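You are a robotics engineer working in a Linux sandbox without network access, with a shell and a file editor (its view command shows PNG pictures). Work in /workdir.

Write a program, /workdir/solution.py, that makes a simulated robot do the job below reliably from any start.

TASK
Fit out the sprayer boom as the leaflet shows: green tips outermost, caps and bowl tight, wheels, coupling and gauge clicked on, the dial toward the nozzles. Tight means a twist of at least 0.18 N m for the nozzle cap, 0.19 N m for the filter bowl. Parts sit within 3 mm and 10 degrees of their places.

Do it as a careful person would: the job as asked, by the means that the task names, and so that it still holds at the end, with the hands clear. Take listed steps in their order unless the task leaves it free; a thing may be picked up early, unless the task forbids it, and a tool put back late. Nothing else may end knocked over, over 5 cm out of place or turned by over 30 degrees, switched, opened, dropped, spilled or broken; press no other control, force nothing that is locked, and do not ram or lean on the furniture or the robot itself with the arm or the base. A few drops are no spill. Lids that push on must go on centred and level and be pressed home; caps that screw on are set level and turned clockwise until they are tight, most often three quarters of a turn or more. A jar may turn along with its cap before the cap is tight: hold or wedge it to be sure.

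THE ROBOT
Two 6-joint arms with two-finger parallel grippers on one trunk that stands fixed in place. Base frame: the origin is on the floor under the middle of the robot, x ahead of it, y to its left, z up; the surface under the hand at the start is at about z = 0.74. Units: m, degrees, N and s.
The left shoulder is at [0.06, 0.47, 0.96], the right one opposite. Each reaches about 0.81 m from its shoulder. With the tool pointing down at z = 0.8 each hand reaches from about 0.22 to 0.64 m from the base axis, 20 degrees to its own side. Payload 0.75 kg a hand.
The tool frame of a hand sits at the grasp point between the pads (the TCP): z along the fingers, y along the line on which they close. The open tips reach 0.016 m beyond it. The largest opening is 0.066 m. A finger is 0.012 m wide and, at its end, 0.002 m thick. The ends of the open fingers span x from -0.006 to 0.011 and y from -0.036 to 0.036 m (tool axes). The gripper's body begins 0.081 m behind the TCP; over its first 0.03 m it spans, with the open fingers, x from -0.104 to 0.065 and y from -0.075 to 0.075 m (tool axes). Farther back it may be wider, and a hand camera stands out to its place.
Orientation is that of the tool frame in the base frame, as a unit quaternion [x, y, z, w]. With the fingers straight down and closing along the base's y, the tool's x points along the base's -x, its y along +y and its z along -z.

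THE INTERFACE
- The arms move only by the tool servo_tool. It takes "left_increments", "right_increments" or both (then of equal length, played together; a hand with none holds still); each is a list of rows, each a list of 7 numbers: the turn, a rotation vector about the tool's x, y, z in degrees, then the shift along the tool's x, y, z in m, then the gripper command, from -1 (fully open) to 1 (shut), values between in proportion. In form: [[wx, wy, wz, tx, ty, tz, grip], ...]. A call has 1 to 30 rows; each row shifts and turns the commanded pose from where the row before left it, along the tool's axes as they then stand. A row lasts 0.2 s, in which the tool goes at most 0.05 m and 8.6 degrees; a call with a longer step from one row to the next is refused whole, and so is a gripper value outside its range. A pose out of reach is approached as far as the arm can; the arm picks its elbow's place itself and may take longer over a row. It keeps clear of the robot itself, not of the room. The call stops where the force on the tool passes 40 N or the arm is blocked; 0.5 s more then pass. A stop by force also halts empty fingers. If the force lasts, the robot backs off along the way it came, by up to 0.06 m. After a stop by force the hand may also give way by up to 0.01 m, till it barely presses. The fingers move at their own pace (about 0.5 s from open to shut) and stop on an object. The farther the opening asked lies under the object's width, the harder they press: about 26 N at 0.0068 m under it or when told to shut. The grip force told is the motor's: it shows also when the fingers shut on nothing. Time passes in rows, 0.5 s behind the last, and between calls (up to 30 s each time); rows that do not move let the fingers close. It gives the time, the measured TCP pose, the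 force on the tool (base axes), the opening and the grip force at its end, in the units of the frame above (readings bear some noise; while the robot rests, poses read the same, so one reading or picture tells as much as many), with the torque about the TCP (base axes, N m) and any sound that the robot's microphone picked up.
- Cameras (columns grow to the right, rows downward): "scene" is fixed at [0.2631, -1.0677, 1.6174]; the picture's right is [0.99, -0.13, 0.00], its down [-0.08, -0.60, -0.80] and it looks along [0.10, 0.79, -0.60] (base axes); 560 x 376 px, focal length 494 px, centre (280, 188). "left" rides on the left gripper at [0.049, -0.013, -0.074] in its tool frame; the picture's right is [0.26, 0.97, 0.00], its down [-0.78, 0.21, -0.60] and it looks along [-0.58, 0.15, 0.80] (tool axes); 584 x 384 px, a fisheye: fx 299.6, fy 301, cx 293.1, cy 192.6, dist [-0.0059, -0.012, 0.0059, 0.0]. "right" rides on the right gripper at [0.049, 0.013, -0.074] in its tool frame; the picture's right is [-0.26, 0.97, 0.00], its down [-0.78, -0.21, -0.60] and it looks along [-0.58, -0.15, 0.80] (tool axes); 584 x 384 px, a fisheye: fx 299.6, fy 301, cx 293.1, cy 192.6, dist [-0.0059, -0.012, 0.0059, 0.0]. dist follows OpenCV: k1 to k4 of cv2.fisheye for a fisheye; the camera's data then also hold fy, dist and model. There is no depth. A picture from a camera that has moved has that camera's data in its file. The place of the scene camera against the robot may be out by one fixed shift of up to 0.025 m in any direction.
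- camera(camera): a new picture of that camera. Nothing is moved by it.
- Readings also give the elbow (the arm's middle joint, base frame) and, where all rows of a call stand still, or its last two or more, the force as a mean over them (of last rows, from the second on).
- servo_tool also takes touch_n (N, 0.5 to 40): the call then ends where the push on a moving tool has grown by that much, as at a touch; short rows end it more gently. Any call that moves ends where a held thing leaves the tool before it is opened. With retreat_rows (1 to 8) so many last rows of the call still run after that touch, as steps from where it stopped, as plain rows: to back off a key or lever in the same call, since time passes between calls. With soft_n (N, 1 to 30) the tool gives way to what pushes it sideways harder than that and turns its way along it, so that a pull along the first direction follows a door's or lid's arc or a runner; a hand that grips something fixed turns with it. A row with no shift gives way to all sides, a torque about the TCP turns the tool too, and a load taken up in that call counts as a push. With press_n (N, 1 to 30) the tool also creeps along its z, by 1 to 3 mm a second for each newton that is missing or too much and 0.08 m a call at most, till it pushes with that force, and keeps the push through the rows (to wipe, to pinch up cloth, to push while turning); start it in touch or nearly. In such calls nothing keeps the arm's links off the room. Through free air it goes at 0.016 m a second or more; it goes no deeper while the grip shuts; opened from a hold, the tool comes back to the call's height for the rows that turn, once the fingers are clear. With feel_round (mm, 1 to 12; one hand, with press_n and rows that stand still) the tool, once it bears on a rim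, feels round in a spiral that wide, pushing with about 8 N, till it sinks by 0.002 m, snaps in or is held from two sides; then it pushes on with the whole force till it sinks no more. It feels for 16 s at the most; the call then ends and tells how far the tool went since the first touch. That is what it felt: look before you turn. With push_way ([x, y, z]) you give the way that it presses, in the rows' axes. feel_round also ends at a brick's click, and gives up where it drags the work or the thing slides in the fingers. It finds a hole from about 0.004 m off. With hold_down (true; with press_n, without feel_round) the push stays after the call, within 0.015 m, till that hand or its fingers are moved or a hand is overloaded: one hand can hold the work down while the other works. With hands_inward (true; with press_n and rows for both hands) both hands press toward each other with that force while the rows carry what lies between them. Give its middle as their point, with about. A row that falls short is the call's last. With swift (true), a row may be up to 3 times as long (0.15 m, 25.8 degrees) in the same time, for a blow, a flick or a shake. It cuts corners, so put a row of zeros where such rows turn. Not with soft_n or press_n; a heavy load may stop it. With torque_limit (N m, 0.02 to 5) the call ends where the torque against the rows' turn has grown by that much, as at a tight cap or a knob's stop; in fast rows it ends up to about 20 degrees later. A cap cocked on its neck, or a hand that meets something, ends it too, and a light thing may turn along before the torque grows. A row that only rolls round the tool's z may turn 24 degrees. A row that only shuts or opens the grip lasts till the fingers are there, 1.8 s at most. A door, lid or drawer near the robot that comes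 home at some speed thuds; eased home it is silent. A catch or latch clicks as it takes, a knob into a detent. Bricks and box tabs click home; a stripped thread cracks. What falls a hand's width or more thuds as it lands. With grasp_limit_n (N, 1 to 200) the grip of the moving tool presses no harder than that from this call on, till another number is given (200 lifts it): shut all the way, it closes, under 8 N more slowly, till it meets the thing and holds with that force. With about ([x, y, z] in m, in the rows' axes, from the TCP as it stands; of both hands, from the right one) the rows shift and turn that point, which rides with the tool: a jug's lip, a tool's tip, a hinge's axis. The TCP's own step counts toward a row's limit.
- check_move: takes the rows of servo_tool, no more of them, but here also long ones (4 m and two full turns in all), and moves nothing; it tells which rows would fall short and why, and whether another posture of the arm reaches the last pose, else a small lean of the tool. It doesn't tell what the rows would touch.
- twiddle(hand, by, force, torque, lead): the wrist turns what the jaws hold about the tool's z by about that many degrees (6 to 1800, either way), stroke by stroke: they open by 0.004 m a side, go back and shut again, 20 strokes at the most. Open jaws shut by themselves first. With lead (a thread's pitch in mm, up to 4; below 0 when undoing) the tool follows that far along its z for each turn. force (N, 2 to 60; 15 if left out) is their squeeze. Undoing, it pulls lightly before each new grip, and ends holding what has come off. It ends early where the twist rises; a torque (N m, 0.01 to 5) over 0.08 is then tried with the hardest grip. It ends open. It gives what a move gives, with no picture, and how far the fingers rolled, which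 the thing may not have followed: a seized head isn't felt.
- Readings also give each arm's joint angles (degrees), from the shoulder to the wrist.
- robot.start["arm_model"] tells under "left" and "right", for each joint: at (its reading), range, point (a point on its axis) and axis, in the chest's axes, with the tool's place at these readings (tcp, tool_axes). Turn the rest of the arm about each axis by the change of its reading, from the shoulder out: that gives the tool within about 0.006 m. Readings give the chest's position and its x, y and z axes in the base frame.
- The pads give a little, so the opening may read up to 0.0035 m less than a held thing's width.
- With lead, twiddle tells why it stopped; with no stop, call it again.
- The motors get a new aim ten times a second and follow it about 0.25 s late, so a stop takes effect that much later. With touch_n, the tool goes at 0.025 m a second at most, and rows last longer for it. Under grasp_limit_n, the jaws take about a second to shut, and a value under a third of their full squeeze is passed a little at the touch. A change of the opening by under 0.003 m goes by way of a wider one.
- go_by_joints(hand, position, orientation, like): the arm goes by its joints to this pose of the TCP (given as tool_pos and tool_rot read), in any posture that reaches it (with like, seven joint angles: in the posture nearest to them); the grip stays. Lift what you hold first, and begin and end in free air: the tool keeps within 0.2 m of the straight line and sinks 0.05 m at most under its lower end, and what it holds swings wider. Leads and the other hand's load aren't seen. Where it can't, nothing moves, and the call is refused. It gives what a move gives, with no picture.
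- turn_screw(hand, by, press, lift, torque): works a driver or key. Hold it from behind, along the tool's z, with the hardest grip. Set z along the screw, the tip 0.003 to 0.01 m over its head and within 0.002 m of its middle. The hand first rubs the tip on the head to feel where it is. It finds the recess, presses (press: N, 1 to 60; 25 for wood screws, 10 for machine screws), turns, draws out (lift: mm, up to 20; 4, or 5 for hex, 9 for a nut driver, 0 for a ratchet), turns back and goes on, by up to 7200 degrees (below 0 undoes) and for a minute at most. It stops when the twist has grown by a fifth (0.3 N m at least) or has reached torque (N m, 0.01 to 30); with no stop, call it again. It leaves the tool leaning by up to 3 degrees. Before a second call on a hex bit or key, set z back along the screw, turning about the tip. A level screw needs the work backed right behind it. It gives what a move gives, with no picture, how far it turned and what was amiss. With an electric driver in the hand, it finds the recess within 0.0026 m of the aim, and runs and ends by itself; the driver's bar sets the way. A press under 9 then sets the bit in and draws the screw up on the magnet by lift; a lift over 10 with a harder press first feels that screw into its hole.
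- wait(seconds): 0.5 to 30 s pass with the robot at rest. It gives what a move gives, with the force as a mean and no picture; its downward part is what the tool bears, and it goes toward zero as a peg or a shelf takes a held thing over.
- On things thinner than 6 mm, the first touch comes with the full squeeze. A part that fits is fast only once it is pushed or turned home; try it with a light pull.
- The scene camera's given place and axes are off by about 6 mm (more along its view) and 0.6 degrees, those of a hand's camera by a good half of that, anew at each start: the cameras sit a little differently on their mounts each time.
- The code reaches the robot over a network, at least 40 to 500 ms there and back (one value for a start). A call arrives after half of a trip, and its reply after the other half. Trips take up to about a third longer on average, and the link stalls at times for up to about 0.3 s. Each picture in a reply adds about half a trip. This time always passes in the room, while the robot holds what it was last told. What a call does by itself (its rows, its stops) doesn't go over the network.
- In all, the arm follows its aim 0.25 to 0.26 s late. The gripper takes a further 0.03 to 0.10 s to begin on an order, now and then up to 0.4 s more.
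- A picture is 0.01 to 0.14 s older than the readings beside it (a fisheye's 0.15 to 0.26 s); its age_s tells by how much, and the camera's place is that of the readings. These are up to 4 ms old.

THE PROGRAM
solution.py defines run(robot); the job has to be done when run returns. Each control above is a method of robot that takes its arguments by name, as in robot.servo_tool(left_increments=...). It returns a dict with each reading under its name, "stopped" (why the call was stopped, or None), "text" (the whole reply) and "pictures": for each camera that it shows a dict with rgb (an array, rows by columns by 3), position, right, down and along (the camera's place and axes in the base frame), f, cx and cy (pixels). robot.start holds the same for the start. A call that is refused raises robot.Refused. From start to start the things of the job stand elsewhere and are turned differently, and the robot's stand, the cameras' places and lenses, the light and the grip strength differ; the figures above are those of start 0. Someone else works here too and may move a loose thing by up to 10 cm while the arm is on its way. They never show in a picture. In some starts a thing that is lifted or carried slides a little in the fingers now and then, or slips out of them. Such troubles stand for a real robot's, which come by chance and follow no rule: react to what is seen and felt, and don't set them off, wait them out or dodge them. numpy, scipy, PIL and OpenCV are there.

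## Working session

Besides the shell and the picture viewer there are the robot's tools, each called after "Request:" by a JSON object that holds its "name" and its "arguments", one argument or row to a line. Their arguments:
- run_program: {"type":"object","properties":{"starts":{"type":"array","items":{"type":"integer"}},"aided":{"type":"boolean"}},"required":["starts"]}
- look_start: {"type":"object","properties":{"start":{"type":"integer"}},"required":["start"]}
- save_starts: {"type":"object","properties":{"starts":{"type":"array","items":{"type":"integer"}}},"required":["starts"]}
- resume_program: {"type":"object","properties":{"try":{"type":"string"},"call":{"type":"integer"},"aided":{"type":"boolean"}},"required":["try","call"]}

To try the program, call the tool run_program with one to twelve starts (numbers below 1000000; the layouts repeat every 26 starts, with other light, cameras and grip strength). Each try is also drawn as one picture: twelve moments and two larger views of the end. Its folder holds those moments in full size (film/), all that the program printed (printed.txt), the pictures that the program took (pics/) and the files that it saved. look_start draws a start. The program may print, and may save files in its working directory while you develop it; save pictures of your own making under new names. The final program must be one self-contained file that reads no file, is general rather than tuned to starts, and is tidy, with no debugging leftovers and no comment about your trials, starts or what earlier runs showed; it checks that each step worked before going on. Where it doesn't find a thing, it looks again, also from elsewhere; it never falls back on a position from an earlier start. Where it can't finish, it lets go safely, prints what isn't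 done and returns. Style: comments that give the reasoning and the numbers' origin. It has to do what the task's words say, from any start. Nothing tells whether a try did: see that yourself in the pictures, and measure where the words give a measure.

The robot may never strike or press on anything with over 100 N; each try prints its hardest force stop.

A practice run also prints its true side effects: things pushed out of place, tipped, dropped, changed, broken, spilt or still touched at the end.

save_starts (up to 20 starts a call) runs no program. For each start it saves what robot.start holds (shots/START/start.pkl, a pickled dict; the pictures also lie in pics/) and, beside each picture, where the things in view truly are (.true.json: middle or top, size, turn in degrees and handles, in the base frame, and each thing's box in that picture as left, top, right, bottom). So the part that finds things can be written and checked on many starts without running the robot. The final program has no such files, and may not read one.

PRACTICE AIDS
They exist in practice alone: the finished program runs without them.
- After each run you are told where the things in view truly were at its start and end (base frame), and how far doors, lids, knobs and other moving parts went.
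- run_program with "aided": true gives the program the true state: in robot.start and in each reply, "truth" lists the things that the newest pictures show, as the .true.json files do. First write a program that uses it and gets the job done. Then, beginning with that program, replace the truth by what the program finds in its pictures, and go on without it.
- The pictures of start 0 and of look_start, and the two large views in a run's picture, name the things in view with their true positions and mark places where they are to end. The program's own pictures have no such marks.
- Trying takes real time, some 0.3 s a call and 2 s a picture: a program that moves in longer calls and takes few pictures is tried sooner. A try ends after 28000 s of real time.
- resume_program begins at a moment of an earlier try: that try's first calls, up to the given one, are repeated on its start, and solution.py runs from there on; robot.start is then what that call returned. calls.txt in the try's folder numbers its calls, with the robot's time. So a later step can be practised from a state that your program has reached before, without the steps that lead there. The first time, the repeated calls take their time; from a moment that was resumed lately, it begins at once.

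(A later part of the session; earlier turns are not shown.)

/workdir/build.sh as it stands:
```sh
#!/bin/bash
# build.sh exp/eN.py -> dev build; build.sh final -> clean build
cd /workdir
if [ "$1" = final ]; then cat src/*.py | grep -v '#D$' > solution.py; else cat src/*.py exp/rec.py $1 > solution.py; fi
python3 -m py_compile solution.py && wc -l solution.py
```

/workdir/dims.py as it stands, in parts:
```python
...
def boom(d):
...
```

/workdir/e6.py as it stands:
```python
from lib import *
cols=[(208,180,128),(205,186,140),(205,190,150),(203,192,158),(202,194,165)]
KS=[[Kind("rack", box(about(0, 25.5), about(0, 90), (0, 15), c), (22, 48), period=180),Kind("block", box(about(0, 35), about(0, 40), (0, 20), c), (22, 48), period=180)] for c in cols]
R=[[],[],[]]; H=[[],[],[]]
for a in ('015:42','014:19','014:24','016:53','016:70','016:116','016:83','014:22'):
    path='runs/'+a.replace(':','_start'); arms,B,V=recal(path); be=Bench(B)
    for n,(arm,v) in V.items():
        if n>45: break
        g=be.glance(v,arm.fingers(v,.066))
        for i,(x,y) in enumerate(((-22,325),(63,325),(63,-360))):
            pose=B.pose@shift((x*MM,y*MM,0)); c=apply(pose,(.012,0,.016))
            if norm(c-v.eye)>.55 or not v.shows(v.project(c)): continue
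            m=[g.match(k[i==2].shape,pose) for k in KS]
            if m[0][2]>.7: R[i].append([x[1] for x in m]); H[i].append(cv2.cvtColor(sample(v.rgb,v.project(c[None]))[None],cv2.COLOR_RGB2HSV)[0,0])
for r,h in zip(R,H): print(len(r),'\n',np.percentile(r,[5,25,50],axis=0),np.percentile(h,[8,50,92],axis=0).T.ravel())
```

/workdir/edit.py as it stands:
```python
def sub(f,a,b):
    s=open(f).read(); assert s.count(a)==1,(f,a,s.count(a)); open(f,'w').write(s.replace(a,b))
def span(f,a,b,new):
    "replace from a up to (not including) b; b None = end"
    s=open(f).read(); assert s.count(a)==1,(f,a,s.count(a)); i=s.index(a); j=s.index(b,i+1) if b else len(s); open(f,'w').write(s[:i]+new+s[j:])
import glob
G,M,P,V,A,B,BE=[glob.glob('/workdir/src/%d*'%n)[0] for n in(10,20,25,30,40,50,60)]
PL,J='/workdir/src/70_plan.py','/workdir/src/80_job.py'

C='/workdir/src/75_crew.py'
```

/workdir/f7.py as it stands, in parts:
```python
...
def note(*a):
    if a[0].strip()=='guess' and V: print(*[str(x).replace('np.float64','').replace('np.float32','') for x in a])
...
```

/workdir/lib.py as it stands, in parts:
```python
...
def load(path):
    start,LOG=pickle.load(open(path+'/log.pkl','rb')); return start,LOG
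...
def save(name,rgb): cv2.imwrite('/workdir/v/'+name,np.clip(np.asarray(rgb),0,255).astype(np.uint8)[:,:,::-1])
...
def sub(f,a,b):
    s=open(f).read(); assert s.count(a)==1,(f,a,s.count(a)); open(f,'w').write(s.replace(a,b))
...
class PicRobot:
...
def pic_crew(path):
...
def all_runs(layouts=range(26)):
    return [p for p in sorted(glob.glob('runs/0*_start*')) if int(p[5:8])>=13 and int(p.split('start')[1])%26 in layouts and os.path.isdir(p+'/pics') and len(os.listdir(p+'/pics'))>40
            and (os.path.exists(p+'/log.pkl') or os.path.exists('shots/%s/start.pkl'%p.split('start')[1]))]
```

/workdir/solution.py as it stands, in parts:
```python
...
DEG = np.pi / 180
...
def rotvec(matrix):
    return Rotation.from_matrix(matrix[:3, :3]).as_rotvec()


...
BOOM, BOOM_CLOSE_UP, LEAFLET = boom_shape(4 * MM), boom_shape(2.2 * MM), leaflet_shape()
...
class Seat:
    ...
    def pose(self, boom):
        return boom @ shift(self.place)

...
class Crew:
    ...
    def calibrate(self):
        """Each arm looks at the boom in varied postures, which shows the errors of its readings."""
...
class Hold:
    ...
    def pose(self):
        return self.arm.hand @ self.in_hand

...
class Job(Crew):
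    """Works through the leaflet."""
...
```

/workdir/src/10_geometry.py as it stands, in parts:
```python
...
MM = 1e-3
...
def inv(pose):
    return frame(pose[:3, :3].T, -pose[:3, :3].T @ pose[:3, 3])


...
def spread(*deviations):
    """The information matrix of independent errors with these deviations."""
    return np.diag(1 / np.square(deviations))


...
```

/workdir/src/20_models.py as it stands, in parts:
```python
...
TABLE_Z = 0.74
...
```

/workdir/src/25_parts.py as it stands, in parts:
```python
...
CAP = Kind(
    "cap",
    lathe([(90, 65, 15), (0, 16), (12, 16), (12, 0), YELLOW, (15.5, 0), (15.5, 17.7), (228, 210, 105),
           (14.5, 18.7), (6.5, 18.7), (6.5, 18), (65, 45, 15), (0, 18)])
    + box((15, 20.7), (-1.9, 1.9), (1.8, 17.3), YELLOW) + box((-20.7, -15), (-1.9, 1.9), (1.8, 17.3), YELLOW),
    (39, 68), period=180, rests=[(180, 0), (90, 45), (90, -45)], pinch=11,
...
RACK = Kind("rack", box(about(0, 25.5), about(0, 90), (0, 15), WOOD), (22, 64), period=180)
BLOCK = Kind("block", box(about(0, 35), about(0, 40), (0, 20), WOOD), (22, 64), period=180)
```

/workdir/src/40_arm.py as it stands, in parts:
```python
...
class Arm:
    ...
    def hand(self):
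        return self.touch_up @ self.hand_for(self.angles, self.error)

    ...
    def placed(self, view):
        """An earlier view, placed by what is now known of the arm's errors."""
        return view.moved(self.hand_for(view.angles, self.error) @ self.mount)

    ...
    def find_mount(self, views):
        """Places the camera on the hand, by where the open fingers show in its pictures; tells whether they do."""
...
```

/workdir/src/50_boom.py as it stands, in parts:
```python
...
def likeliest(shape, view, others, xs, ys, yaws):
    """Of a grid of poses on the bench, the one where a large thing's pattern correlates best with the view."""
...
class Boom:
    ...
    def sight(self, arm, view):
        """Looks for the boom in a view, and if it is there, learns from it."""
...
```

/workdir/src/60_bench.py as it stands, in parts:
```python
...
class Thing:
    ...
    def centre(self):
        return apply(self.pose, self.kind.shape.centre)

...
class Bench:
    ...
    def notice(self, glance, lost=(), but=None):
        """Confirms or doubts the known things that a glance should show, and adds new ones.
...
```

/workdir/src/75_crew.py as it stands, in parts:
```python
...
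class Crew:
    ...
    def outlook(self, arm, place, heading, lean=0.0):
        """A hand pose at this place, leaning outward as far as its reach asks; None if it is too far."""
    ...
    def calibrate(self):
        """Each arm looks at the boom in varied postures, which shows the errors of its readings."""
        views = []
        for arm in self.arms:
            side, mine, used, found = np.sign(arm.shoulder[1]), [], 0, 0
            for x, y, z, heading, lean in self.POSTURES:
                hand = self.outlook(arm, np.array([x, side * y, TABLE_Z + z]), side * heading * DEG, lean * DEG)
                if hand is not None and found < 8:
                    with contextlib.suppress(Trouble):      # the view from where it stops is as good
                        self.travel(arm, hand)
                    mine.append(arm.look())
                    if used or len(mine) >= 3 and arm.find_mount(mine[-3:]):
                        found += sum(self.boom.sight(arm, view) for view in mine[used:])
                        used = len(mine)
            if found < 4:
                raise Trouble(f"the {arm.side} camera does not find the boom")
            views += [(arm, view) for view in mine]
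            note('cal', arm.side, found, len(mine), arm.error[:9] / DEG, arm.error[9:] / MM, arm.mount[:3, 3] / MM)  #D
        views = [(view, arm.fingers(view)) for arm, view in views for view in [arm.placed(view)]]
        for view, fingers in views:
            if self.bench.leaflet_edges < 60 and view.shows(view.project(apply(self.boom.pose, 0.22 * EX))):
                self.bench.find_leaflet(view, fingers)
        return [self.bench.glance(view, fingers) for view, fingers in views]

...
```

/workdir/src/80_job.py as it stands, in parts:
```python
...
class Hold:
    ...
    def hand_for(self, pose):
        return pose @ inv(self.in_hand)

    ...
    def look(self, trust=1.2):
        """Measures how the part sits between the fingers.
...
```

```bash
cd /workdir; ls runs/027_start801026/pics/*.png | wc -l; python3 - <<'EOF'
import glob,numpy as np
from PIL import Image
fs=sorted(glob.glob('/workdir/runs/027_start801026/pics/*left.png'))
ims=[np.array(Image.open(f).convert('RGB').resize((350,230))) for f in fs][:12]
while len(ims)%4: ims.append(ims[0]*0)
Image.fromarray(np.vstack([np.hstack(ims[i:i+4]) for i in range(0,len(ims),4)])).save('/workdir/v/a.png')
EOF
grep -n "def find_mount" -B22 -A52 src/40_arm.py | cut -d- -f2- | cut -c1-200; grep -n "def sight" -A32 src/50_boom.py | cut -d- -f2- | cut -c1-200
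```

```text
14
        pieces = finger_pair(FINGER_WEDGE, width or self.width) + finger_pair(FINGER_ROOT, width or self.width)
        return Shape(pieces, 20 * MM), view.pose @ inv(self.mount)

    def placed(self, view):
        """An earlier view, placed by what is now known of the arm's errors."""
        return view.moved(self.hand_for(view.angles, self.error) @ self.mount)

    def _listen(self, text):
        for sound in re.findall(r"snap|click|pop", " ".join(re.findall(r"heard:.*", text))):
            self.latched = sound != "pop"

    def look(self):
        reply = self.robot.camera(camera=self.side)
        self._listen(reply["text"])
        picture = reply["pictures"][self.side]
        given = camera_pose(picture)
        self.given_mounts.append(inv(self.tool) @ given)
        mount = np.median(self.given_mounts, axis=0)
        self.tool = given @ inv(frame(rot(rotvec(mount)), mount[:3, 3]))
        self.view = View(picture, self.hand @ self.mount, self.angles)
        return self.view

157:    def find_mount(self, views):
        """Places the camera on the hand, by where the open fingers show in its pictures; tells whether they do."""
        roots = [(Shape(finger_pair(FINGER_ROOT, FULL_OPENING), 20 * MM), np.eye(4))]
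        wedges = Shape(finger_pair(FINGER_WEDGE, FULL_OPENING), 1.5 * MM)
        fit = Fit([(view.moved(self.mount), roots) for view in views], wedges, np.eye(4),
                  spread(*[1e-6] * 3, *[6 * MM] * 3), (30, 10, 3))
        note('mount', self.side, fit.share)  #D
        if fit.share > 0.4:
            self.mount = inv(fit.pose) @ self.mount
        return fit.share > 0.4

    # --- moves

    def _send(self, aims, **options):
        """Plays rows that lead the commanded pose through these; tells whether all of them ran."""
        rows, start = [], self.aim
        for end in aims:
            turn, way = rotvec(inv(start) @ end), end[:3, 3] - start[:3, 3]
            count = int(max(norm(turn) / (8.4 * DEG), norm(way) / 0.049)) + 1   # a row's limits
            rows += [np.r_[turn / count / DEG, (start[:3, :3] @ rot(turn * i / count)).T @ way / count,
                           1 - 2 * self.opening / FULL_OPENING].tolist() for i in range(count)]
            start = end
        for first in range(0, len(rows), 30):
            self.reply = self.robot.servo_tool(**{self.side + "_increments": rows[first:first + 30]}, **options)
            self.tool = self._tool_in(self.reply)
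            self._listen(self.reply["text"])
            if self.reply["stopped"] or "out of reach" in self.reply["text"]:
                self._rest_here()
                return False
        self.aim = start
        return True

    def _rest_here(self):
        self.aim, self.wanted, self.trend, self.push, self.doubt = self.tool, self.angles, np.zeros(6), 0.0, 99

    def _aim_for(self, q):
        """Friction makes each joint trail its aim, so it is aimed ahead by that much.

        The angles are half of each joint's dead band; the shoulder's grows with the reach. Without
        this the joints would set off one after the other, and a lift would begin with a 7 mm swerve.
        A push is shared out by the joints' levers; simply aiming lower would also push sideways.
        """
        place = self.hand_for(q, self.error)[:3, 3]
        levers = np.array([self.hand_for(q + step, self.error)[2, 3] - place[2] for step in 1e-5 * np.eye(6)]) / 1e-5
        friction = np.array([0.3, 1.4 * norm(level(place - self.shoulder)), 0.32, 0.11, 0.12, 0.2]) * DEG
        return self._chain(q + self.trend * friction - self.push * levers / self.STIFFNESS)

    def follow(self, hands, rest=0, free=True, push=0.0, **options):
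        """Takes the hand through these poses, one a row, then rests for some rows.

        Where a move in free air ends shows how the arm sags there, and later moves allow for that.
        Every move also scatters by about 0.7 mm, so the misses of short ones are averaged.
        """
42:    def sight(self, arm, view):
        """Looks for the boom in a view, and if it is there, learns from it."""
        view = arm.placed(view)
        fingers = arm.fingers(view)
        if self.pose is None:       # anywhere that both arms might reach
            ranges = np.arange(0.36, 0.6, 0.01), np.arange(-0.4, 0.4, 0.01), np.arange(-20, 21, 5) * DEG
        else:
            steps = np.arange(-2, 3) * 0.6 if any(s[0] is arm for s in self.sightings) else np.arange(-6, 7)
            (x, y), yaw = self.pose[:2, 3], rotvec(self.pose)[2]
            ranges = x + steps * 0.01, y + steps * 0.01, yaw + steps * 2 * DEG
        fit = Fit([(view, [fingers])], BOOM, likeliest(BOOM, view, [fingers], *ranges),
                  spread(*[3 * DEG] * 3, *[12 * MM] * 3), (14, 10, 6, 3))
        if fit.share < self.LOCKED or fit.count < 100:
            return False
        hand = fingers[1]
        to_hand = np.kron(np.eye(2), hand[:3, :3].T)
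        to_hand[3:, :3] = hand[:3, :3].T @ np.cross(np.eye(3), hand[:3, 3] - apply(fit.pose, BOOM.centre)).T
        doubt = to_hand @ np.linalg.inv(fit.information) @ to_hand.T + np.diag(self.PLAY ** 2)
        self.sightings.append((arm, view.angles, inv(hand) @ fit.pose, np.linalg.inv(np.linalg.cholesky(doubt))))
        if self.pose is None:
            self.pose = fit.pose
        self._solve()
        return True

    def touch_up(self, arm, view, others):
        """Corrects where the hand is taken to be, if the view shows enough of the boom; gives the view so placed.

        The calibration is good to about 1 mm, so a fit that asks for over 4 mm has caught the wrong edges.
        """
        view = arm.placed(view)
        fingers = arm.fingers(view)
        pivot, belief = (inv(self.pose) @ fingers[1])[:3, 3], spread(*[0.3 * DEG] * 3, *[1 * MM] * 3)
        fit = Fit([(view, [fingers, *others])], BOOM_CLOSE_UP, self.pose, belief, (6, 3), pivot)
```

View /workdir/v/a.png

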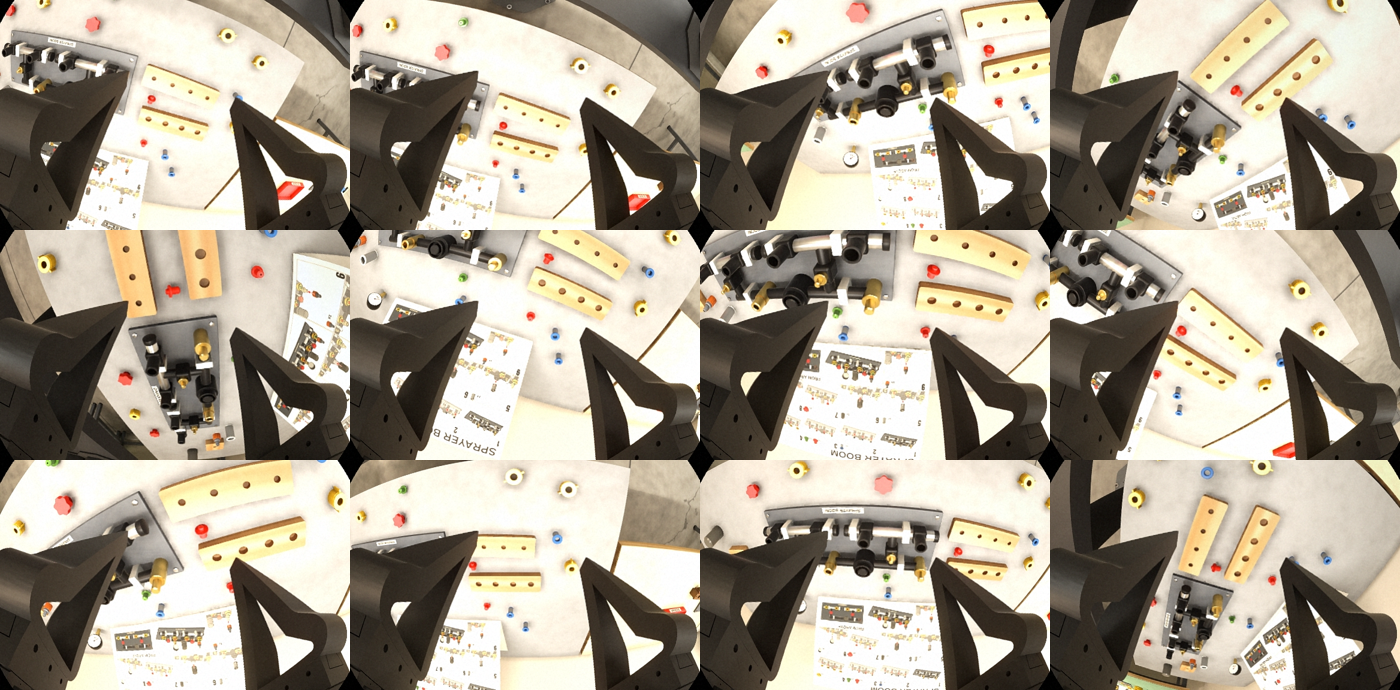

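Request:
{"name": "save_starts", "arguments": {
  "starts": [801026,459260,837504]
}}

```text
shots/801026: start.pkl, pics/000_scene.true.json, pics/000_right.true.json, pics/000_left.true.json
shots/459260: start.pkl, pics/000_scene.true.json, pics/000_right.true.json, pics/000_left.true.json
shots/837504: start.pkl, pics/000_scene.true.json, pics/000_right.true.json, pics/000_left.true.json
```

```bash
cd /workdir && export OMP_NUM_THREADS=1 && ./build.sh exp/e6.py && grep -n "class PicRobot" -A22 lib.py | cut -d- -f2- | cut -c1-220; sed -n 1,41p src/50_boom.py; cat > g6.py <<'EOF'
from lib import *
import solution as S, sys
S.note=lambda *a: print(*a)
F=S.Fit
class Fit2(F):
    def __init__(s,*a,**k):
        F.__init__(s,*a,**k)
        if a[1] is BOOM: print('  boom guess',a[2][:2,3].round(3),round(rotvec(a[2])[2]/DEG),'fit',s.pose[:3,3].round(3),(rotvec(s.pose)/DEG).round(1),round(s.share,2),s.count)
S.Fit=Fit2
rb=PicRobot(sys.argv[1]); crew=Job(rb); rb.arms=crew.arms; crew.travel=lambda *a,**k:None
try: crew.calibrate()
except Exception as e: print(repr(e))
EOF
python3 g6.py runs/027_start801026 2>&1 | tail -30
```

```text
2406 solution.py
98:class PicRobot:
    "plays a run's saved pictures back, in order"
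        s.P=path+'/pics/'; n=int(path.split('start')[-1])
        s.start=load(path)[0] if os.path.exists(path+'/log.pkl') else pickle.load(open(f'/workdir/shots/{n}/start.pkl','rb'))
        s.fs=sorted([f for f in os.listdir(s.P) if f.endswith('png') and not f.startswith('000')],key=lambda f:int(f.split('_')[0])); s.i=0
    def camera(s,camera):
        f=s.last=s.fs[s.i]; assert camera in f,(camera,f); s.i+=1
        j=json.load(open(s.P+f[:-3]+'json')); j['rgb']=cv2.imread(s.P+f)[:,:,::-1]; a=s.arms[camera=='right']; a.tool=camera_pose(j)@inv(a.given_mounts[0]); return {'text':'','pictures':{camera:j}}
def pic_crew(path):
    rb=PicRobot(path); crew=Job(rb); rb.arms=crew.arms; crew.travel=lambda *a,**k:None
    if not os.path.exists(path+'/cal2.pkl'):
        crew.calibrate(); pickle.dump((rb.i,crew.boom.pose,[(a.error,a.mount) for a in crew.arms],[p for _,p in crew.bench.leaflet]),open(path+'/cal2.pkl','wb'))
    n,crew.boom.pose,c,l=pickle.load(open(path+'/cal2.pkl','rb')); crew.bench.leaflet=[(LEAFLET,p) for p in l]; rb.i=0; glances=[]
    for a,(e,m) in zip(crew.arms,c): a.error,a.mount=e,m
    for _ in range(n):
        arm=crew.arms['right' in rb.fs[rb.i]]; v=arm.look(); glances.append(crew.bench.glance(v,arm.fingers(v)))
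    def nxt():
        arm=crew.arms['right' in rb.fs[rb.i]]; arm.touch_up=np.eye(4); return crew.glance(arm)
    return rb,crew,glances,nxt
def all_runs(layouts=range(26)):
    return [p for p in sorted(glob.glob('runs/0*_start*')) if int(p[5:8])>=13 and int(p.split('start')[1])%26 in layouts and os.path.isdir(p+'/pics') and len(os.listdir(p+'/pics'))>40
            and (os.path.exists(p+'/log.pkl') or os.path.exists('shots/%s/start.pkl'%p.split('start')[1]))]


# ---------------------------------------------------------------- the boom, and the arms' errors

def upright(x, y, yaw=0.0, z=TABLE_Z):
    return frame(yaw_matrix(yaw), (x, y, z))


def likeliest(shape, view, others, xs, ys, yaws):
    """Of a grid of poses on the bench, the one where a large thing's pattern correlates best with the view."""
    eye, low, high = np.array([-0.1, 0, 2.0]), shape.points.min(0) - 18 * MM, shape.points.max(0) + 18 * MM
    rays = unit(grid(np.linspace(low[0], high[0], 17), np.linspace(low[1], high[1], 31), [0]) - eye)
    depth, colour = shape.cast(eye, rays)
    bench = np.isinf(depth)
    depth[bench], colour[bench] = -eye[2] / rays[bench, 2], TABLE
    points, pattern = eye + depth[:, None] * rays, tone(colour) - tone(colour).mean(0)
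    image, free = cv2.GaussianBlur(tone(view.rgb), (0, 0), 2.5), np.float32(np.isinf(view.render(others)[0]))
    best = (-1, None)
    for yaw in yaws:
        places = grid(xs, ys, [TABLE_Z])
        pixels = view.project(points @ yaw_matrix(yaw).T + places[:, None])
        weight = (sample(free, pixels) * view.shows(pixels))[..., None]
        seen = sample(image, pixels)
        seen = (seen - (seen * weight).sum(1, keepdims=True) / (weight.sum(1, keepdims=True) + 1)) * weight
        score = (seen * pattern).sum((1, 2)) / np.sqrt((seen ** 2).sum((1, 2)) * (pattern ** 2).sum() + 1e-6)
        if score.max() > best[0]:
            best = (score.max(), frame(yaw_matrix(yaw), places[score.argmax()]))
    return best[1]


class Boom:
    """The boom's pose. Being rigid and rich in edges, it also serves as the arms' calibration target."""

    LOCKED = 0.4        # share of edges found; a right fit has over 0.5, a wrong one under 0.3
    # How far the readings may be out: the task gives some mm and 2 to 6 degrees.
    ERRORS = np.r_[np.array([1, 1, 1.5, 3, 3, 3, 1.5, 1.5, 1.5]) * DEG, np.array([3, 3, 3, 3]) * MM]
    PLAY = np.r_[np.array([0.25, 0.25, 0.6]) * DEG, [0.6 * MM] * 3]     # what no fixed error explains

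    def __init__(self, arms):
        self.arms, self.pose, self.sightings = arms, None, []

AssertionError(('right', '025_left.png'))
```

```bash
cd /workdir && export OMP_NUM_THREADS=1 && ls runs/027_start801026/pics/*.png | sed 's/.*\///' | tr '\n' ' '; head -8 lib.py | cut -c1-200; sed -i 's/import solution as S, sys/import lib as S, sys/' g6.py; python3 g6.py runs/027_start801026 2>&1 | tail -30; cat runs/027_start801026/calls.txt | tr '\n' ';'
```

```text
000_left.png 000_right.png 000_scene.png 004_left.png 006_left.png 009_left.png 012_left.png 015_left.png 017_left.png 020_left.png 023_left.png 025_left.png 028_left.png 031_left.png import glob,pickle,json,sys,os,time
for f in sorted(glob.glob('/workdir/src/*.py')): exec(compile(open(f).read(),f,'exec'))
np.set_printoptions(suppress=True,linewidth=200,precision=2)
def load(path):
    start,LOG=pickle.load(open(path+'/log.pkl','rb')); return start,LOG
def pic(entry):
    p=list(entry[2]['pictures'].values())[0]; return dict(p,rgb=cv2.imdecode(p['rgb'],1))
def save(name,rgb): cv2.imwrite('/workdir/v/'+name,np.clip(np.asarray(rgb),0,255).astype(np.uint8)[:,:,::-1])
mount left 0.7277539509886211
  boom guess [ 0.47 -0.15] -5 fit [ 0.47 -0.15  0.75] [ 0.9 -4.2 -5.1] 0.66 397.21548433749035
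  boom guess [ 0.47 -0.14] -6 fit [ 0.47 -0.14  0.74] [ 1.5 -2.5 -4.8] 0.65 781.5824904251829
  boom guess [ 0.45 -0.14] -1 fit [ 0.44 -0.15  0.74] [-0.1  0.6 -2.9] 0.62 581.8902454010874
  boom guess [ 0.46 -0.14] -1 fit [ 0.46 -0.14  0.74] [ 0.3 -0.3 -1.1] 0.61 830.2203612999626
  boom guess [ 0.46 -0.14] 0 fit [ 0.46 -0.14  0.74] [-0.  -0.4 -1.1] 0.61 374.41444164519777
  boom guess [ 0.46 -0.14] 0 fit [ 0.46 -0.14  0.74] [ 0.1 -0.2 -1.1] 0.63 724.6967425364712
  boom guess [ 0.46 -0.14] 1 fit [ 0.46 -0.14  0.74] [ 0.  -0.6 -1. ] 0.65 476.50775900671573
  boom guess [ 0.46 -0.13] -2 fit [ 0.46 -0.14  0.74] [-0.4 -0.1 -1. ] 0.65 304.1346574821588
cal left 8 8 [ 0.    0.07 -0.56 -3.94  1.88 -3.07  0.13  0.28 -0.73] [-0.69  1.62  0.03  0.24] [ 48.37 -16.92 -92.74]
AssertionError(('right', '025_left.png'))
1 4.2 s servo_tool;2 6.4 s servo_tool;3 6.8 s camera;4 11.0 s servo_tool;5 11.5 s camera;6 14.9 s servo_tool;7 15.4 s camera;8 23.4 s servo_tool;9 23.9 s camera;10 31.3 s servo_tool;11 31.9 s camera;12 35.1 s servo_tool;13 35.5 s camera;14 39.3 s servo_tool;15 39.8 s camera;16 44.4 s servo_tool;17 44.9 s camera;18 48.4 s servo_tool;19 48.9 s camera;20 53.2 s servo_tool;21 53.6 s camera;22 60.0 s servo_tool;23 60.5 s camera;24 65.6 s servo_tool;
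```

```bash
cd /workdir && cat > exp/e10.py <<'EOF'
F=Fit
class Fit(F):
    def __init__(s,*a,**k):
        F.__init__(s,*a,**k)
        if a[1] is BOOM: note('  boom guess',a[2][:2,3]/MM,round(rotvec(a[2])[2]/DEG),'fit',s.pose[:3,3]/MM,(rotvec(s.pose)/DEG).round(1),round(s.share,2),round(s.count))
def main(robot):
    Job(robot).calibrate(); print('calibrated')
EOF
./build.sh exp/e10.py; sed -n '/def _solve/,$p' src/50_boom.py | grep -v '#D$'; sed -n '/^class Arm/,/def fingers/p' src/40_arm.py | grep -v '#D$'
```

```text
2413 solution.py
    def _solve(self):
        """The boom's pose, flat on the bench, and the arms' errors that best explain all sightings."""
        def unpack(x):
            return upright(x[0] / 100, x[1] / 100, x[2] * DEG), dict(zip(self.arms, x[3:].reshape(2, -1) * self.ERRORS))

        def misses(x):
            pose, errors = unpack(x)
            rests = [(seen @ inv(pose) @ arm.hand_for(q, errors[arm]), weight)
                     for arm, q, seen, weight in self.sightings]
            return np.concatenate([x[3:]] + [weight @ np.r_[rotvec(rest), rest[:3, 3]] for rest, weight in rests])

        start = np.r_[self.pose[:2, 3] * 100, rotvec(self.pose)[2] / DEG,
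                      np.concatenate([arm.error / self.ERRORS for arm in self.arms])]
        self.pose, errors = unpack(least_squares(misses, start, loss="soft_l1", f_scale=2, max_nfev=8).x)
        for arm in self.arms:
            arm.error = errors[arm]
class Arm:
    """One arm: its chain, the errors of its readings, and moves of its hand.

    The angles are: turn of the base, lean of the upper arm from upright, bend
    of the elbow from straight, then the wrist's roll, pitch and roll.
    """

    STIFFNESS = np.array([100, 265, 227, 40, 75, 22])   # N m a radian, from the torques read against the joints' lag

    def __init__(self, robot, side):
        self.robot, self.side, self.reply = robot, side, robot.start
        model = robot.start["arm_model"][side]
        chest = frame(np.array(robot.start["chest axes"]).T, robot.start["chest position"])
        self.shoulder, elbow, wrist, tcp = apply(chest, [*np.array(model["point"])[[1, 3, 5]], model["tcp"]])
        self.upper, self.fore, self.last = norm(elbow - self.shoulder), norm(wrist - elbow), norm(tcp - wrist)
        upper = elbow - self.shoulder
        lean = np.arctan2(upper @ unit(level(wrist - self.shoulder)), upper[2])
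        self.lean_limit = lean + (model["range"][1][1] - model["at"][1]) * DEG
        self.bounds = DEG * np.array([(-170, -90, 16, -170, 0, -173),       # a little inside the joints' ranges
                                      (170, self.lean_limit / DEG - 1.2, 170, 170, 124, 173)])
        self.tool = self.aim = self._tool_in(robot.start)
        self.given_mounts = [inv(self.tool) @ camera_pose(robot.start["pictures"][side])]
        self.mount = inv(HAND_IN_TOOL) @ self.given_mounts[0]
        self.error = np.zeros(13)       # zeros of the joints, turn and shift of the hand, height of the base
        self.touch_up = np.eye(4)       # what the newest sight of the boom adds to that, near where it was had
        self.wanted = self.angles       # the angles at which the joints would rest, if nothing were in the way
        self.trend = np.zeros(6)        # the way that each joint last went, -1 to 1
        self.doubt = 99                 # of how far the joints rest from their aims, in units of their scatter squared
        self.push = 0.0                 # N with which it is told to press down
        self.latched = False            # whether the last sound heard was a snap, rather than the pop of one let go
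        self.opening, self.view = FULL_OPENING, None

    # --- the chain

    def _tool_in(self, reply):
        return frame(Rotation.from_quat(reply[self.side + "_tool_rot"]).as_matrix(), reply[self.side + "_tool_pos"])

    def _chain(self, q):
        upper = yaw_matrix(q[0]) @ pitch_matrix(q[1])
        fore = upper @ pitch_matrix(q[2])
        tool = fore @ yaw_matrix(q[3]) @ pitch_matrix(q[4]) @ yaw_matrix(q[5])
        return frame(tool, self.shoulder + self.upper * upper[:, 2] + self.fore * fore[:, 2] + self.last * tool[:, 2])

    def _angles(self, tool):
        x, y, z = tool[:3, 3] - self.last * tool[:3, 2] - self.shoulder
        cos = (x * x + y * y + z * z - self.upper ** 2 - self.fore ** 2) / (2 * self.upper * self.fore)
        base, bend = np.arctan2(y, x), np.arccos(min(1.0, max(-1.0, cos)))
        lean = (np.arctan2(np.hypot(x, y), z)
                - np.arctan2(self.fore * np.sin(bend), self.upper + self.fore * np.cos(bend)))
        w = (yaw_matrix(base) @ pitch_matrix(lean + bend)).T @ tool[:3, :3]
        return np.array([base, lean, bend, np.arctan2(w[1, 2], w[0, 2]),
                         np.arccos(min(1.0, max(-1.0, w[2, 2]))), np.arctan2(w[2, 1], -w[2, 0])])

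    def hand_for(self, q, error):
        """Where the hand truly is when the joints read q."""
        return shift(UP * error[12]) @ self._chain(q + error[:6]) @ HAND_IN_TOOL @ frame(rot(error[6:9]), error[9:12])

    def angles_for(self, hand):
        """What the joints read when the hand truly is at this pose."""
        tool = hand @ inv(HAND_IN_TOOL @ frame(rot(self.error[6:9]), self.error[9:12]))
        return self._angles(shift(-UP * self.error[12]) @ inv(self.touch_up) @ tool) - self.error[:6]

    def strain(self, hand):
        """How awkward a pose is for the arm: 0 at ease, about 1 near a joint's limit, 3 at it, infinite beyond.

        A nearly straight elbow or wrist counts as a limit, as the arm is unsteady there.
        """
        q = self.angles_for(hand) / DEG
        left = np.array([(self.lean_limit / DEG - 2 - q[1]) / 6, (q[2] - 18) / 30, (135 - q[2]) / 15,
                         (115 - abs(q[3])) / 80, (q[4] - 10) / 20, (120 - q[4]) / 15, (168 - abs(q[5])) / 60])
        if left.min() < 0 or hand[0, 3] - self.last * hand[0, 2] < 0.18:    # or the wrist is at the chest
            return np.inf
        used = 1 - np.minimum(left, 1)
        return (used ** 2 + 2 * used ** 8).sum()

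    # --- readings

    @property
    def angles(self):
        return self._angles(self.tool)

    @property
    def hand(self):
        return self.touch_up @ self.hand_for(self.angles, self.error)

    @property
    def goal(self):
        """Where the hand was last sent."""
        return self.touch_up @ self.hand_for(self.wanted, self.error)

    @property
    def width(self):
        return self.reply[self.side + "_width"]

    @property
    def force(self):
        return np.array(self.reply[self.side + "_contact_force"])

    def torque_about(self, point):
        """The twist on the hand about an upright axis, counter-clockwise."""
        lever = (self.hand @ inv(HAND_IN_TOOL))[:3, 3] - point
        return (self.reply[self.side + "_wrist_torque"] + np.cross(lever, self.force))[2]

    def fingers(self, view, width=None):
```

Request:
{"name": "run_program", "arguments": {
  "starts": [801026],
  "aided": true
}}

```text
start 801026: the program ran to its end; ended at 99 s after 34 calls; force stops 0; side effects: none; picture: runs/029_start801026/film.png
truly, at the start (base frame, m): nozzle strainer middle [0.638, 0.204, 0.754], turned 4.0 degrees; green spray tip middle [0.277, -0.023, 0.751], turned -162.0 degrees; nozzle strainer middle [0.409, 0.314, 0.754], turned -49.0 degrees; red spray tip middle [0.486, 0.121, 0.748], turned 107.0 degrees; nozzle strainer middle [0.706, 0.246, 0.754], turned -157.0 degrees; red spray tip middle [0.622, 0.136, 0.751], turned 70.0 degrees; nozzle strainer middle [0.64, -0.029, 0.754], turned 75.0 degrees; green spray tip middle [0.586, -0.037, 0.751], turned 87.0 degrees; filter screen middle [0.584, -0.348, 0.766], turned 58.0 degrees; nozzle cap middle [0.285, 0.229, 0.749], turned 116.0 degrees; nozzle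 cap middle [0.308, 0.331, 0.749], turned 115.0 degrees; nozzle cap middle [0.31, -0.208, 0.749], turned -102.0 degrees; nozzle cap middle [0.488, 0.356, 0.749], turned 3.0 degrees; filter bowl middle [0.439, -0.561, 0.77], turned 149.0 degrees; valve wheel middle [0.346, -0.051, 0.75], turned -122.0 degrees; valve wheel middle [0.335, -0.332, 0.75], turned -36.0 degrees
truly, at the end (base frame, m): nozzle strainer middle [0.638, 0.204, 0.754], turned 4.0 degrees; green spray tip middle [0.277, -0.023, 0.751], turned -162.0 degrees; nozzle strainer middle [0.409, 0.314, 0.754], turned -49.0 degrees; red spray tip middle [0.486, 0.121, 0.748], turned 107.0 degrees; nozzle strainer middle [0.706, 0.246, 0.754], turned -157.0 degrees; red spray tip middle [0.622, 0.136, 0.751], turned 70.0 degrees; nozzle strainer middle [0.64, -0.029, 0.754], turned 75.0 degrees; green spray tip middle [0.586, -0.037, 0.751], turned 87.0 degrees; filter screen middle [0.584, -0.348, 0.766], turned 58.0 degrees; nozzle cap middle [0.285, 0.229, 0.749], turned 116.0 degrees; nozzle cap middle [0.31, -0.208, 0.749], turned -102.0 degrees; nozzle cap middle [0.488, 0.356, 0.749], turned 3.0 degrees; filter bowl middle [0.439, -0.561, 0.77], turned 149.0 degrees; valve wheel middle [0.346, -0.051, 0.75], turned -122.0 degrees; valve wheel middle [0.335, -0.332, 0.75], turned -36.0 degrees; pressure gauge middle [0.708, -0.31, 0.778], turned -121.0 degrees
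calibrated
```

```bash
cd /workdir && export OMP_NUM_THREADS=1 && head -14 runs/029_start801026/note.txt | cut -c1-160; cat > g7.py <<'EOF'
from lib import *
for path in 'runs/027_start801026','runs/029_start801026':
    rb=PicRobot(path); crew=Job(rb); rb.arms=crew.arms; arm=crew.arms[0]; print(path, arm.given_mounts[0][:3,3]/MM, rotvec(arm.given_mounts[0])/DEG)
    for (x,y,z,h,l),f in zip(crew.POSTURES,rb.fs):
        if 'left' not in f: break
        v=arm.look(); hand=crew.outlook(arm,np.array([x,y,TABLE_Z+z]),h*DEG,l*DEG); j=json.load(open(rb.P+f[:-3]+'json'))
        print(' ',f,(arm.hand-hand)[:3,3]/MM,rotvec(arm.hand@inv(hand))/DEG,j.get('age_s'))
print(j.keys())
EOF
python3 g7.py
```

```text
[7] mount left 0.73
[7]   boom guess [ 470. -150.] -5 fit [ 472.03 -150.96  748.07] [ 0.9 -4.2 -5.1] 0.65 397
[7]   boom guess [ 465.8  -141.61] -7 fit [ 467.56 -140.21  737.45] [ 1.5 -2.5 -4.8] 0.64 766
[7]   boom guess [ 445.15 -141.09] -1 fit [ 442.5  -147.45  740.27] [-0.1  0.7 -3. ] 0.63 603
[9]   boom guess [ 455.98 -135.61] -1 fit [ 454.69 -140.54  739.33] [ 0.3 -0.3 -1.1] 0.62 831
[11]   boom guess [ 455.05 -140.57] -2 fit [ 455.65 -142.4   740.18] [-0.1 -0.4 -1.1] 0.6 403
[13]   boom guess [ 455.15 -141.51] -2 fit [ 456.12 -140.5   739.6 ] [ 0.1 -0.  -1.1] 0.62 744
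[15]   boom guess [ 455.73 -135.39] 1 fit [ 456.58 -141.13  740.25] [-0.1 -0.6 -1.1] 0.65 505
[17]   boom guess [ 455.29 -135.91] -2 fit [ 456.3  -142.2   740.31] [-0.3  0.1 -1.2] 0.66 313
[17] cal left 8 8 [-0.    0.06 -0.47 -3.92  1.84 -3.04  0.11  0.18 -0.72] [-0.23  1.21 -0.22  0.64] [ 48.36 -16.92 -92.72]
[24] mount right 0.79
[24]   boom guess [ 434.97 -111.66] -1 fit [ 447.21 -110.15  727.45] [3.4 3.3 0.6] 0.67 781
[24]   boom guess [ 464.79 -140.19] -1 fit [ 461.55 -137.48  738.2 ] [ 0.9  0.8 -1. ] 0.66 554
[24]   boom guess [ 464.73 -135.52] 0 fit [ 464.2  -133.39  741.9 ] [ 0.4  0.6 -0.3] 0.62 790
runs/027_start801026 [ 48.6  -11.15 -74.54] [-31.   -24.05  72.48]
  004_left.png [ 0.02 -1.46  0.36] [ 0.11 -0.22 -0.36] 0.233
  006_left.png [-0.99  2.82 -5.15] [0.36 0.4  0.61] 0.236
  009_left.png [-0.72 -1.5   2.84] [-1.06  0.11  0.09] 0.225
  012_left.png [ 6.52 10.07 -2.76] [ 1.47 -2.1  -0.31] 0.236
  015_left.png [10.73  5.    7.22] [ 1.34 -3.65  0.27] 0.238
  017_left.png [7.55 1.42 0.8 ] [ 0.97 -3.3  -0.71] 0.237
  020_left.png [9.42 3.57 3.94] [ 1.63 -3.21 -0.78] 0.236
  023_left.png [7.52 5.49 2.47] [ 0.66 -2.95 -0.53] 0.239
  025_left.png [8.87 5.63 3.27] [ 1.14 -3.84 -1.04] 0.224
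  028_left.png [13.13  3.04 -3.52] [ 1.51 -3.5   0.69] 0.237
  031_left.png [ 5.87  7.45 -1.3 ] [-0.16 -1.89 -0.46] 0.215
runs/029_start801026 [ 48.6  -11.15 -74.54] [-31.   -24.05  72.48]
  004_left.png [ 0.02 -1.46  0.36] [ 0.11 -0.22 -0.36] 0.223
  006_left.png [-0.92  3.59 -5.72] [0.64 0.55 0.44] 0.236
  009_left.png [-2.2  -1.78  1.84] [-1.24  0.16  0.09] 0.215
  012_left.png [11.21 13.58 -5.68] [ 2.32 -3.01 -3.81] 0.23
  015_left.png [13.98  6.18 -1.26] [ 2.97 -4.17 -3.64] 0.231
  017_left.png [11.85 -2.77  3.32] [ 2.09 -4.87 -4.74] 0.22
  020_left.png [14.09  3.33  1.34] [ 1.44 -4.2  -5.06] 0.213
  023_left.png [ 9.15  5.91 -1.7 ] [ 1.83 -4.27 -4.86] 0.213
dict_keys(['position', 'right', 'down', 'along', 'f', 'cx', 'cy', 'fy', 'dist', 'model', 'age_s'])
```

```bash
cd /workdir && export OMP_NUM_THREADS=1 && cat > g8.py <<'EOF'
from lib import *
import lib as S
F=S.Fit; out=[]
class Fit2(F):
    def __init__(s,*a,**k):
        F.__init__(s,*a,**k)
        if a[1] is BOOM: out.append('(%d,%d,%d>%d,%d,%d %.2f %d)'%(*a[2][:2,3]/MM,rotvec(a[2])[2]/DEG,*s.pose[:2,3]/MM,rotvec(s.pose)[2]/DEG,s.share,s.count))
S.Fit=Fit2; rng=np.random.default_rng(int(sys.argv[1]))
for k in range(7):
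    rb=PicRobot('runs/027_start801026'); crew=Job(rb); rb.arms=crew.arms; arm=crew.arms[0]; out.clear()
    vs=[arm.look() for _ in range(5)]
    for v in vs: v.angles=v.angles+rng.normal(0,.15*DEG,6)
    arm.find_mount(vs[:3])
    for v in vs: crew.boom.sight(arm,v)
    print(*out)
EOF
python3 g8.py 0 > o1.txt & python3 g8.py 1; wait; cat o1.txt
```

```text
(460,-139,-4>469,-150,-5 0.65 394) (452,-141,-6>454,-143,-4 0.65 781) (441,-148,0>435,-150,-2 0.62 581) (456,-134,-1>453,-137,-1 0.61 829) (461,-152,0>454,-146,-1 0.61 374)
(460,-149,0>477,-148,-4 0.65 393) (458,-138,-5>463,-141,-4 0.65 781) (447,-134,0>443,-142,-3 0.62 581) (453,-134,-1>453,-139,-1 0.61 830) (452,-139,-2>450,-140,-1 0.61 374)
(460,-149,-4>471,-152,-4 0.65 394) (462,-141,-6>466,-138,-4 0.65 781) (443,-141,0>440,-149,-2 0.62 581) (455,-141,0>456,-141,0 0.61 829) (463,-141,0>458,-141,0 0.61 374)
(460,-139,-4>473,-148,-4 0.65 394) (450,-147,-6>453,-146,-5 0.65 781) (436,-137,0>432,-145,-3 0.62 581) (455,-138,0>458,-137,0 0.61 830) (464,-142,0>459,-142,-1 0.61 374)
(470,-149,0>476,-149,-4 0.65 393) (452,-137,-6>455,-140,-4 0.65 781) (448,-148,0>443,-149,-2 0.62 581) (455,-142,-1>453,-141,-1 0.61 829) (459,-143,0>454,-140,-1 0.61 374)
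(450,-249,0>462,-251,-5 0.49 207) (438,-243,-7>447,-240,-4 0.29 253) (426,-243,-7>421,-270,-7 0.19 137) (432,-255,-3>431,-247,-4 0.19 242) (432,-243,-7>436,-257,-8 0.19 94)
(470,-149,-4>476,-148,-4 0.65 395) (468,-146,-6>466,-143,-5 0.65 781) (445,-146,-2>442,-145,-2 0.62 581) (462,-128,-1>458,-137,-1 0.61 830) (455,-140,-3>455,-141,-1 0.61 374)
(470,-149,-4>471,-151,-5 0.66 397) (465,-141,-5>468,-140,-4 0.65 781) (439,-147,-2>438,-150,-3 0.62 581) (464,-131,0>462,-135,0 0.61 829) (463,-145,0>459,-141,0 0.61 373)
(460,-149,-4>470,-152,-5 0.65 395) (461,-142,-6>464,-140,-4 0.65 781) (442,-142,-1>439,-147,-2 0.62 580) (454,-140,0>456,-141,0 0.61 830) (461,-145,0>456,-143,0 0.61 374)
(460,-149,-4>469,-150,-5 0.65 395) (461,-140,-6>465,-138,-4 0.65 781) (443,-147,-2>441,-149,-2 0.62 581) (457,-134,0>457,-139,0 0.61 829) (461,-145,0>455,-143,-1 0.61 373)
(460,-149,-4>469,-151,-5 0.65 395) (457,-142,-5>454,-144,-4 0.65 781) (436,-142,0>431,-148,-3 0.62 581) (459,-133,0>456,-139,-1 0.61 829) (461,-141,0>456,-139,0 0.61 373)
(470,-149,-4>472,-150,-4 0.66 397) (449,-148,-7>450,-147,-5 0.65 781) (433,-138,-1>428,-144,-3 0.62 581) (446,-144,-1>446,-142,-1 0.61 830) (457,-147,-2>454,-143,-1 0.61 374)
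(460,-149,-4>472,-151,-4 0.65 394) (465,-142,-6>466,-141,-4 0.65 781) (444,-134,0>441,-145,-2 0.62 581) (454,-134,0>455,-138,-1 0.61 829) (461,-139,-2>460,-140,-1 0.61 374)
(460,-149,-4>471,-152,-5 0.65 394) (460,-142,-6>467,-141,-4 0.65 781) (449,-137,0>447,-146,-2 0.62 581) (446,-140,-1>448,-141,-1 0.61 829) (458,-146,-1>452,-142,-1 0.61 373)
```

```bash
cd /workdir && export OMP_NUM_THREADS=1 && python3 - <<'EOF'
from edit import *
span(B,'    def sight(self, arm, view):','        to_hand = np.kron',
'''    def _search(self, arm, view):
        """Fits the boom to a view, searching the more widely the less is known."""
        view = arm.placed(view)
        fingers = arm.fingers(view)
        if self.sightings:
            steps = np.arange(-2, 3) * 0.6 if any(s[0] is arm for s in self.sightings) else np.arange(-6, 7)
            (x, y), yaw = self.pose[:2, 3], rotvec(self.pose)[2]
            ranges = x + steps * 0.01, y + steps * 0.01, yaw + steps * 2 * DEG
        else:       # anywhere that both arms might reach
            ranges = np.arange(0.36, 0.6, 0.01), np.arange(-0.4, 0.4, 0.01), np.arange(-20, 21, 5) * DEG
        return Fit([(view, [fingers])], BOOM, likeliest(BOOM, view, [fingers], *ranges),
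                   spread(*[3 * DEG] * 3, *[12 * MM] * 3), (14, 10, 6, 3))

    def begin(self, arm, views):
        """Starts an arm's sightings afresh, with the clearest of some views; tells how many of them show the boom.

        A view of one end alone can mislead, as the nozzles repeat every 100 mm.
        """
        self.sightings, arm.error = [s for s in self.sightings if s[0] is not arm], 0 * arm.error
        merits = [fit.count * fit.share for view in views for fit in [self._search(arm, view)]]
        return sum(self.sight(arm, views[i]) for i in np.argsort(merits)[::-1])

    def sight(self, arm, view):
        """Looks for the boom in a view, and if it is there, learns from it."""
        fit, hand = self._search(arm, view), arm.hand_for(view.angles, arm.error)
        if fit.share < self.LOCKED or fit.count < 100:
            return False
''')
sub(B,'''        if self.pose is None:
            self.pose = fit.pose
''','''        if len(self.sightings) == 1:
            self.pose = fit.pose
''')
sub(C,'side, mine, used, found = np.sign(arm.shoulder[1]), [], 0, 0','side, mine, mounted, found = np.sign(arm.shoulder[1]), [], False, 0')
sub(C,'''                    if used or len(mine) >= 3 and arm.find_mount(mine[-3:]):
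                        found += sum(self.boom.sight(arm, view) for view in mine[used:])
                        used = len(mine)
''','''                    mounted = mounted or len(mine) >= 3 and arm.find_mount(mine[-3:])
                    if mounted:     # fewer than three sightings that agree may be false ones
                        found = self.boom.begin(arm, mine) if found < 3 else found + self.boom.sight(arm, mine[-1])
''')
EOF
grep -n "'cal'" src/75_crew.py | cut -c1-200; cat > g9.py <<'EOF'
from lib import *
paths=[p for p in all_runs() if int(p[5:8])>=17]
seen={}; 
for p in paths[::-1]: seen.setdefault(int(p.split('start')[1])%26,p)
paths=list(seen.values())+['runs/027_start801026']*6; rng=np.random.default_rng(int(sys.argv[1]))
for path in paths[int(sys.argv[1])::2]:
    rb=PicRobot(path); crew=Job(rb); rb.arms=crew.arms; res=[]; t=time.time()
    for arm in crew.arms:
        mine,found,mounted=[],0,False
        while rb.i<len(rb.fs) and arm.side in rb.fs[rb.i] and (arm.side=='left' or found<8 and len(mine)<11):
            mine.append(arm.look())
            if '801026' in path: mine[-1].angles=mine[-1].angles+rng.normal(0,.15*DEG,6)
            mounted=mounted or len(mine)>=3 and arm.find_mount(mine[-3:])
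            if mounted: found=crew.boom.begin(arm,mine) if found<3 else found+crew.boom.sight(arm,mine[-1])
        res.append('%d/%d'%(found,len(mine)))
    print(path[5:],*res,(crew.boom.pose[:2,3]/MM).round(),round(time.time()-t),end=' | ')
EOF
timeout 560 python3 g9.py 0 > o1.txt 2>&1 & timeout 560 python3 g9.py 1; wait; cat o1.txt
```

```text
85:            note('cal', arm.side, found, len(mine), arm.error[:9] / DEG, arm.error[9:] / MM, arm.mount[:3, 3] / MM)  #D
027_start459260 8/8 8/8 [469. 122.] 23 | 025_start187 8/8 8/8 [469.  22.] 22 | 025_start173 8/8 8/8 [469. 118.] 22 | 025_start169 8/8 8/8 [474.  66.] 22 | 024_start692772 8/8 8/8 [467.  21.] 22 | 021_start336963 8/8 8/8 [ 466. -185.] 22 | 020_start24 8/8 8/8 [480.  25.] 23 | 019_start25 8/8 8/8 [419.  76.] 21 | 018_start153 8/8 8/8 [473. -31.] 23 | 018_start144 8/8 8/8 [482.  18.] 22 | 017_start140 8/8 8/8 [470. -86.] 21 | 017_start137 8/8 8/8 [417. 176.] 20 | 017_start130 8/8 8/8 [470.  17.] 22 | 027_start801026 11/11 0/0 [ 455. -142.] 16 | 027_start801026 11/11 0/0 [ 454. -141.] 16 | 027_start801026 11/11 0/0 [ 456. -141.] 17 | 027_start837504 8/8 8/8 [ 468. -135.] 23 | 025_start194 8/8 8/8 [474. -81.] 23 | 025_start186 8/8 8/8 [475. -76.] 23 | 025_start172 8/8 8/8 [472. -79.] 22 | 025_start157 8/8 8/8 [468. -85.] 22 | 021_start993325 8/8 8/8 [477.  22.] 23 | 021_start236667 8/8 8/8 [473. -80.] 22 | 019_start8 8/8 8/8 [474.  19.] 23 | 019_start19 8/8 8/8 [469. 123.] 22 | 018_start150 8/8 8/8 [473.  22.] 22 | 017_start141 8/8 8/8 [469. -81.] 22 | 017_start139 8/8 8/8 [473.  18.] 22 | 017_start136 8/8 8/8 [472. -77.] 21 | 027_start801026 11/11 0/0 [ 456. -142.] 17 | 027_start801026 11/11 0/0 [ 454. -142.] 16 | 027_start801026 11/11 0/0 [ 451. -139.] 16 | 
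```

```bash
cd /workdir && export OMP_NUM_THREADS=1 && cp -r src bak/src_030; cat > g10.py <<'EOF'
from lib import *
rb,crew,glances,nxt=pic_crew(sys.argv[1])
def show(tag): print(tag,[(t.kind.name[:3],*(t.centre[:2]/MM).round().astype(int).tolist(),t.credit,int(t.sure)) for t in crew.bench.things if t.kind in (CAP,RACK,BLOCK)])
for g in glances: crew.bench.notice(g)
show('cal')
for k in range(3): crew.bench.notice(nxt()); show(rb.last)
EOF
python3 g10.py runs/027_start459260
```

```text
cal [('cap', 283, 522, 2, 0), ('blo', 546, -230, 4, 1), ('rac', 530, 448, 2, 1), ('cap', 339, 310, 1, 0), ('cap', 614, 245, 1, 0)]
051_left.png [('cap', 283, 522, 3, 1), ('blo', 546, -230, 4, 1), ('rac', 531, 447, 3, 1), ('cap', 338, 307, 2, 1), ('cap', 614, 245, 1, 0), ('rac', 445, 447, 1, 0), ('cap', 639, 543, 1, 0)]
054_left.png [('cap', 283, 522, 4, 1), ('blo', 546, -230, 4, 1), ('rac', 531, 448, 4, 1), ('cap', 338, 307, 2, 1), ('cap', 614, 245, 1, 0), ('rac', 445, 447, 2, 0), ('cap', 639, 543, 2, 0)]
056_left.png [('cap', 283, 522, 4, 1), ('blo', 546, -230, 4, 1), ('rac', 531, 448, 4, 1), ('cap', 338, 307, 2, 1), ('cap', 614, 245, 1, 0), ('rac', 445, 447, 3, 1), ('cap', 639, 543, 2, 0)]
```

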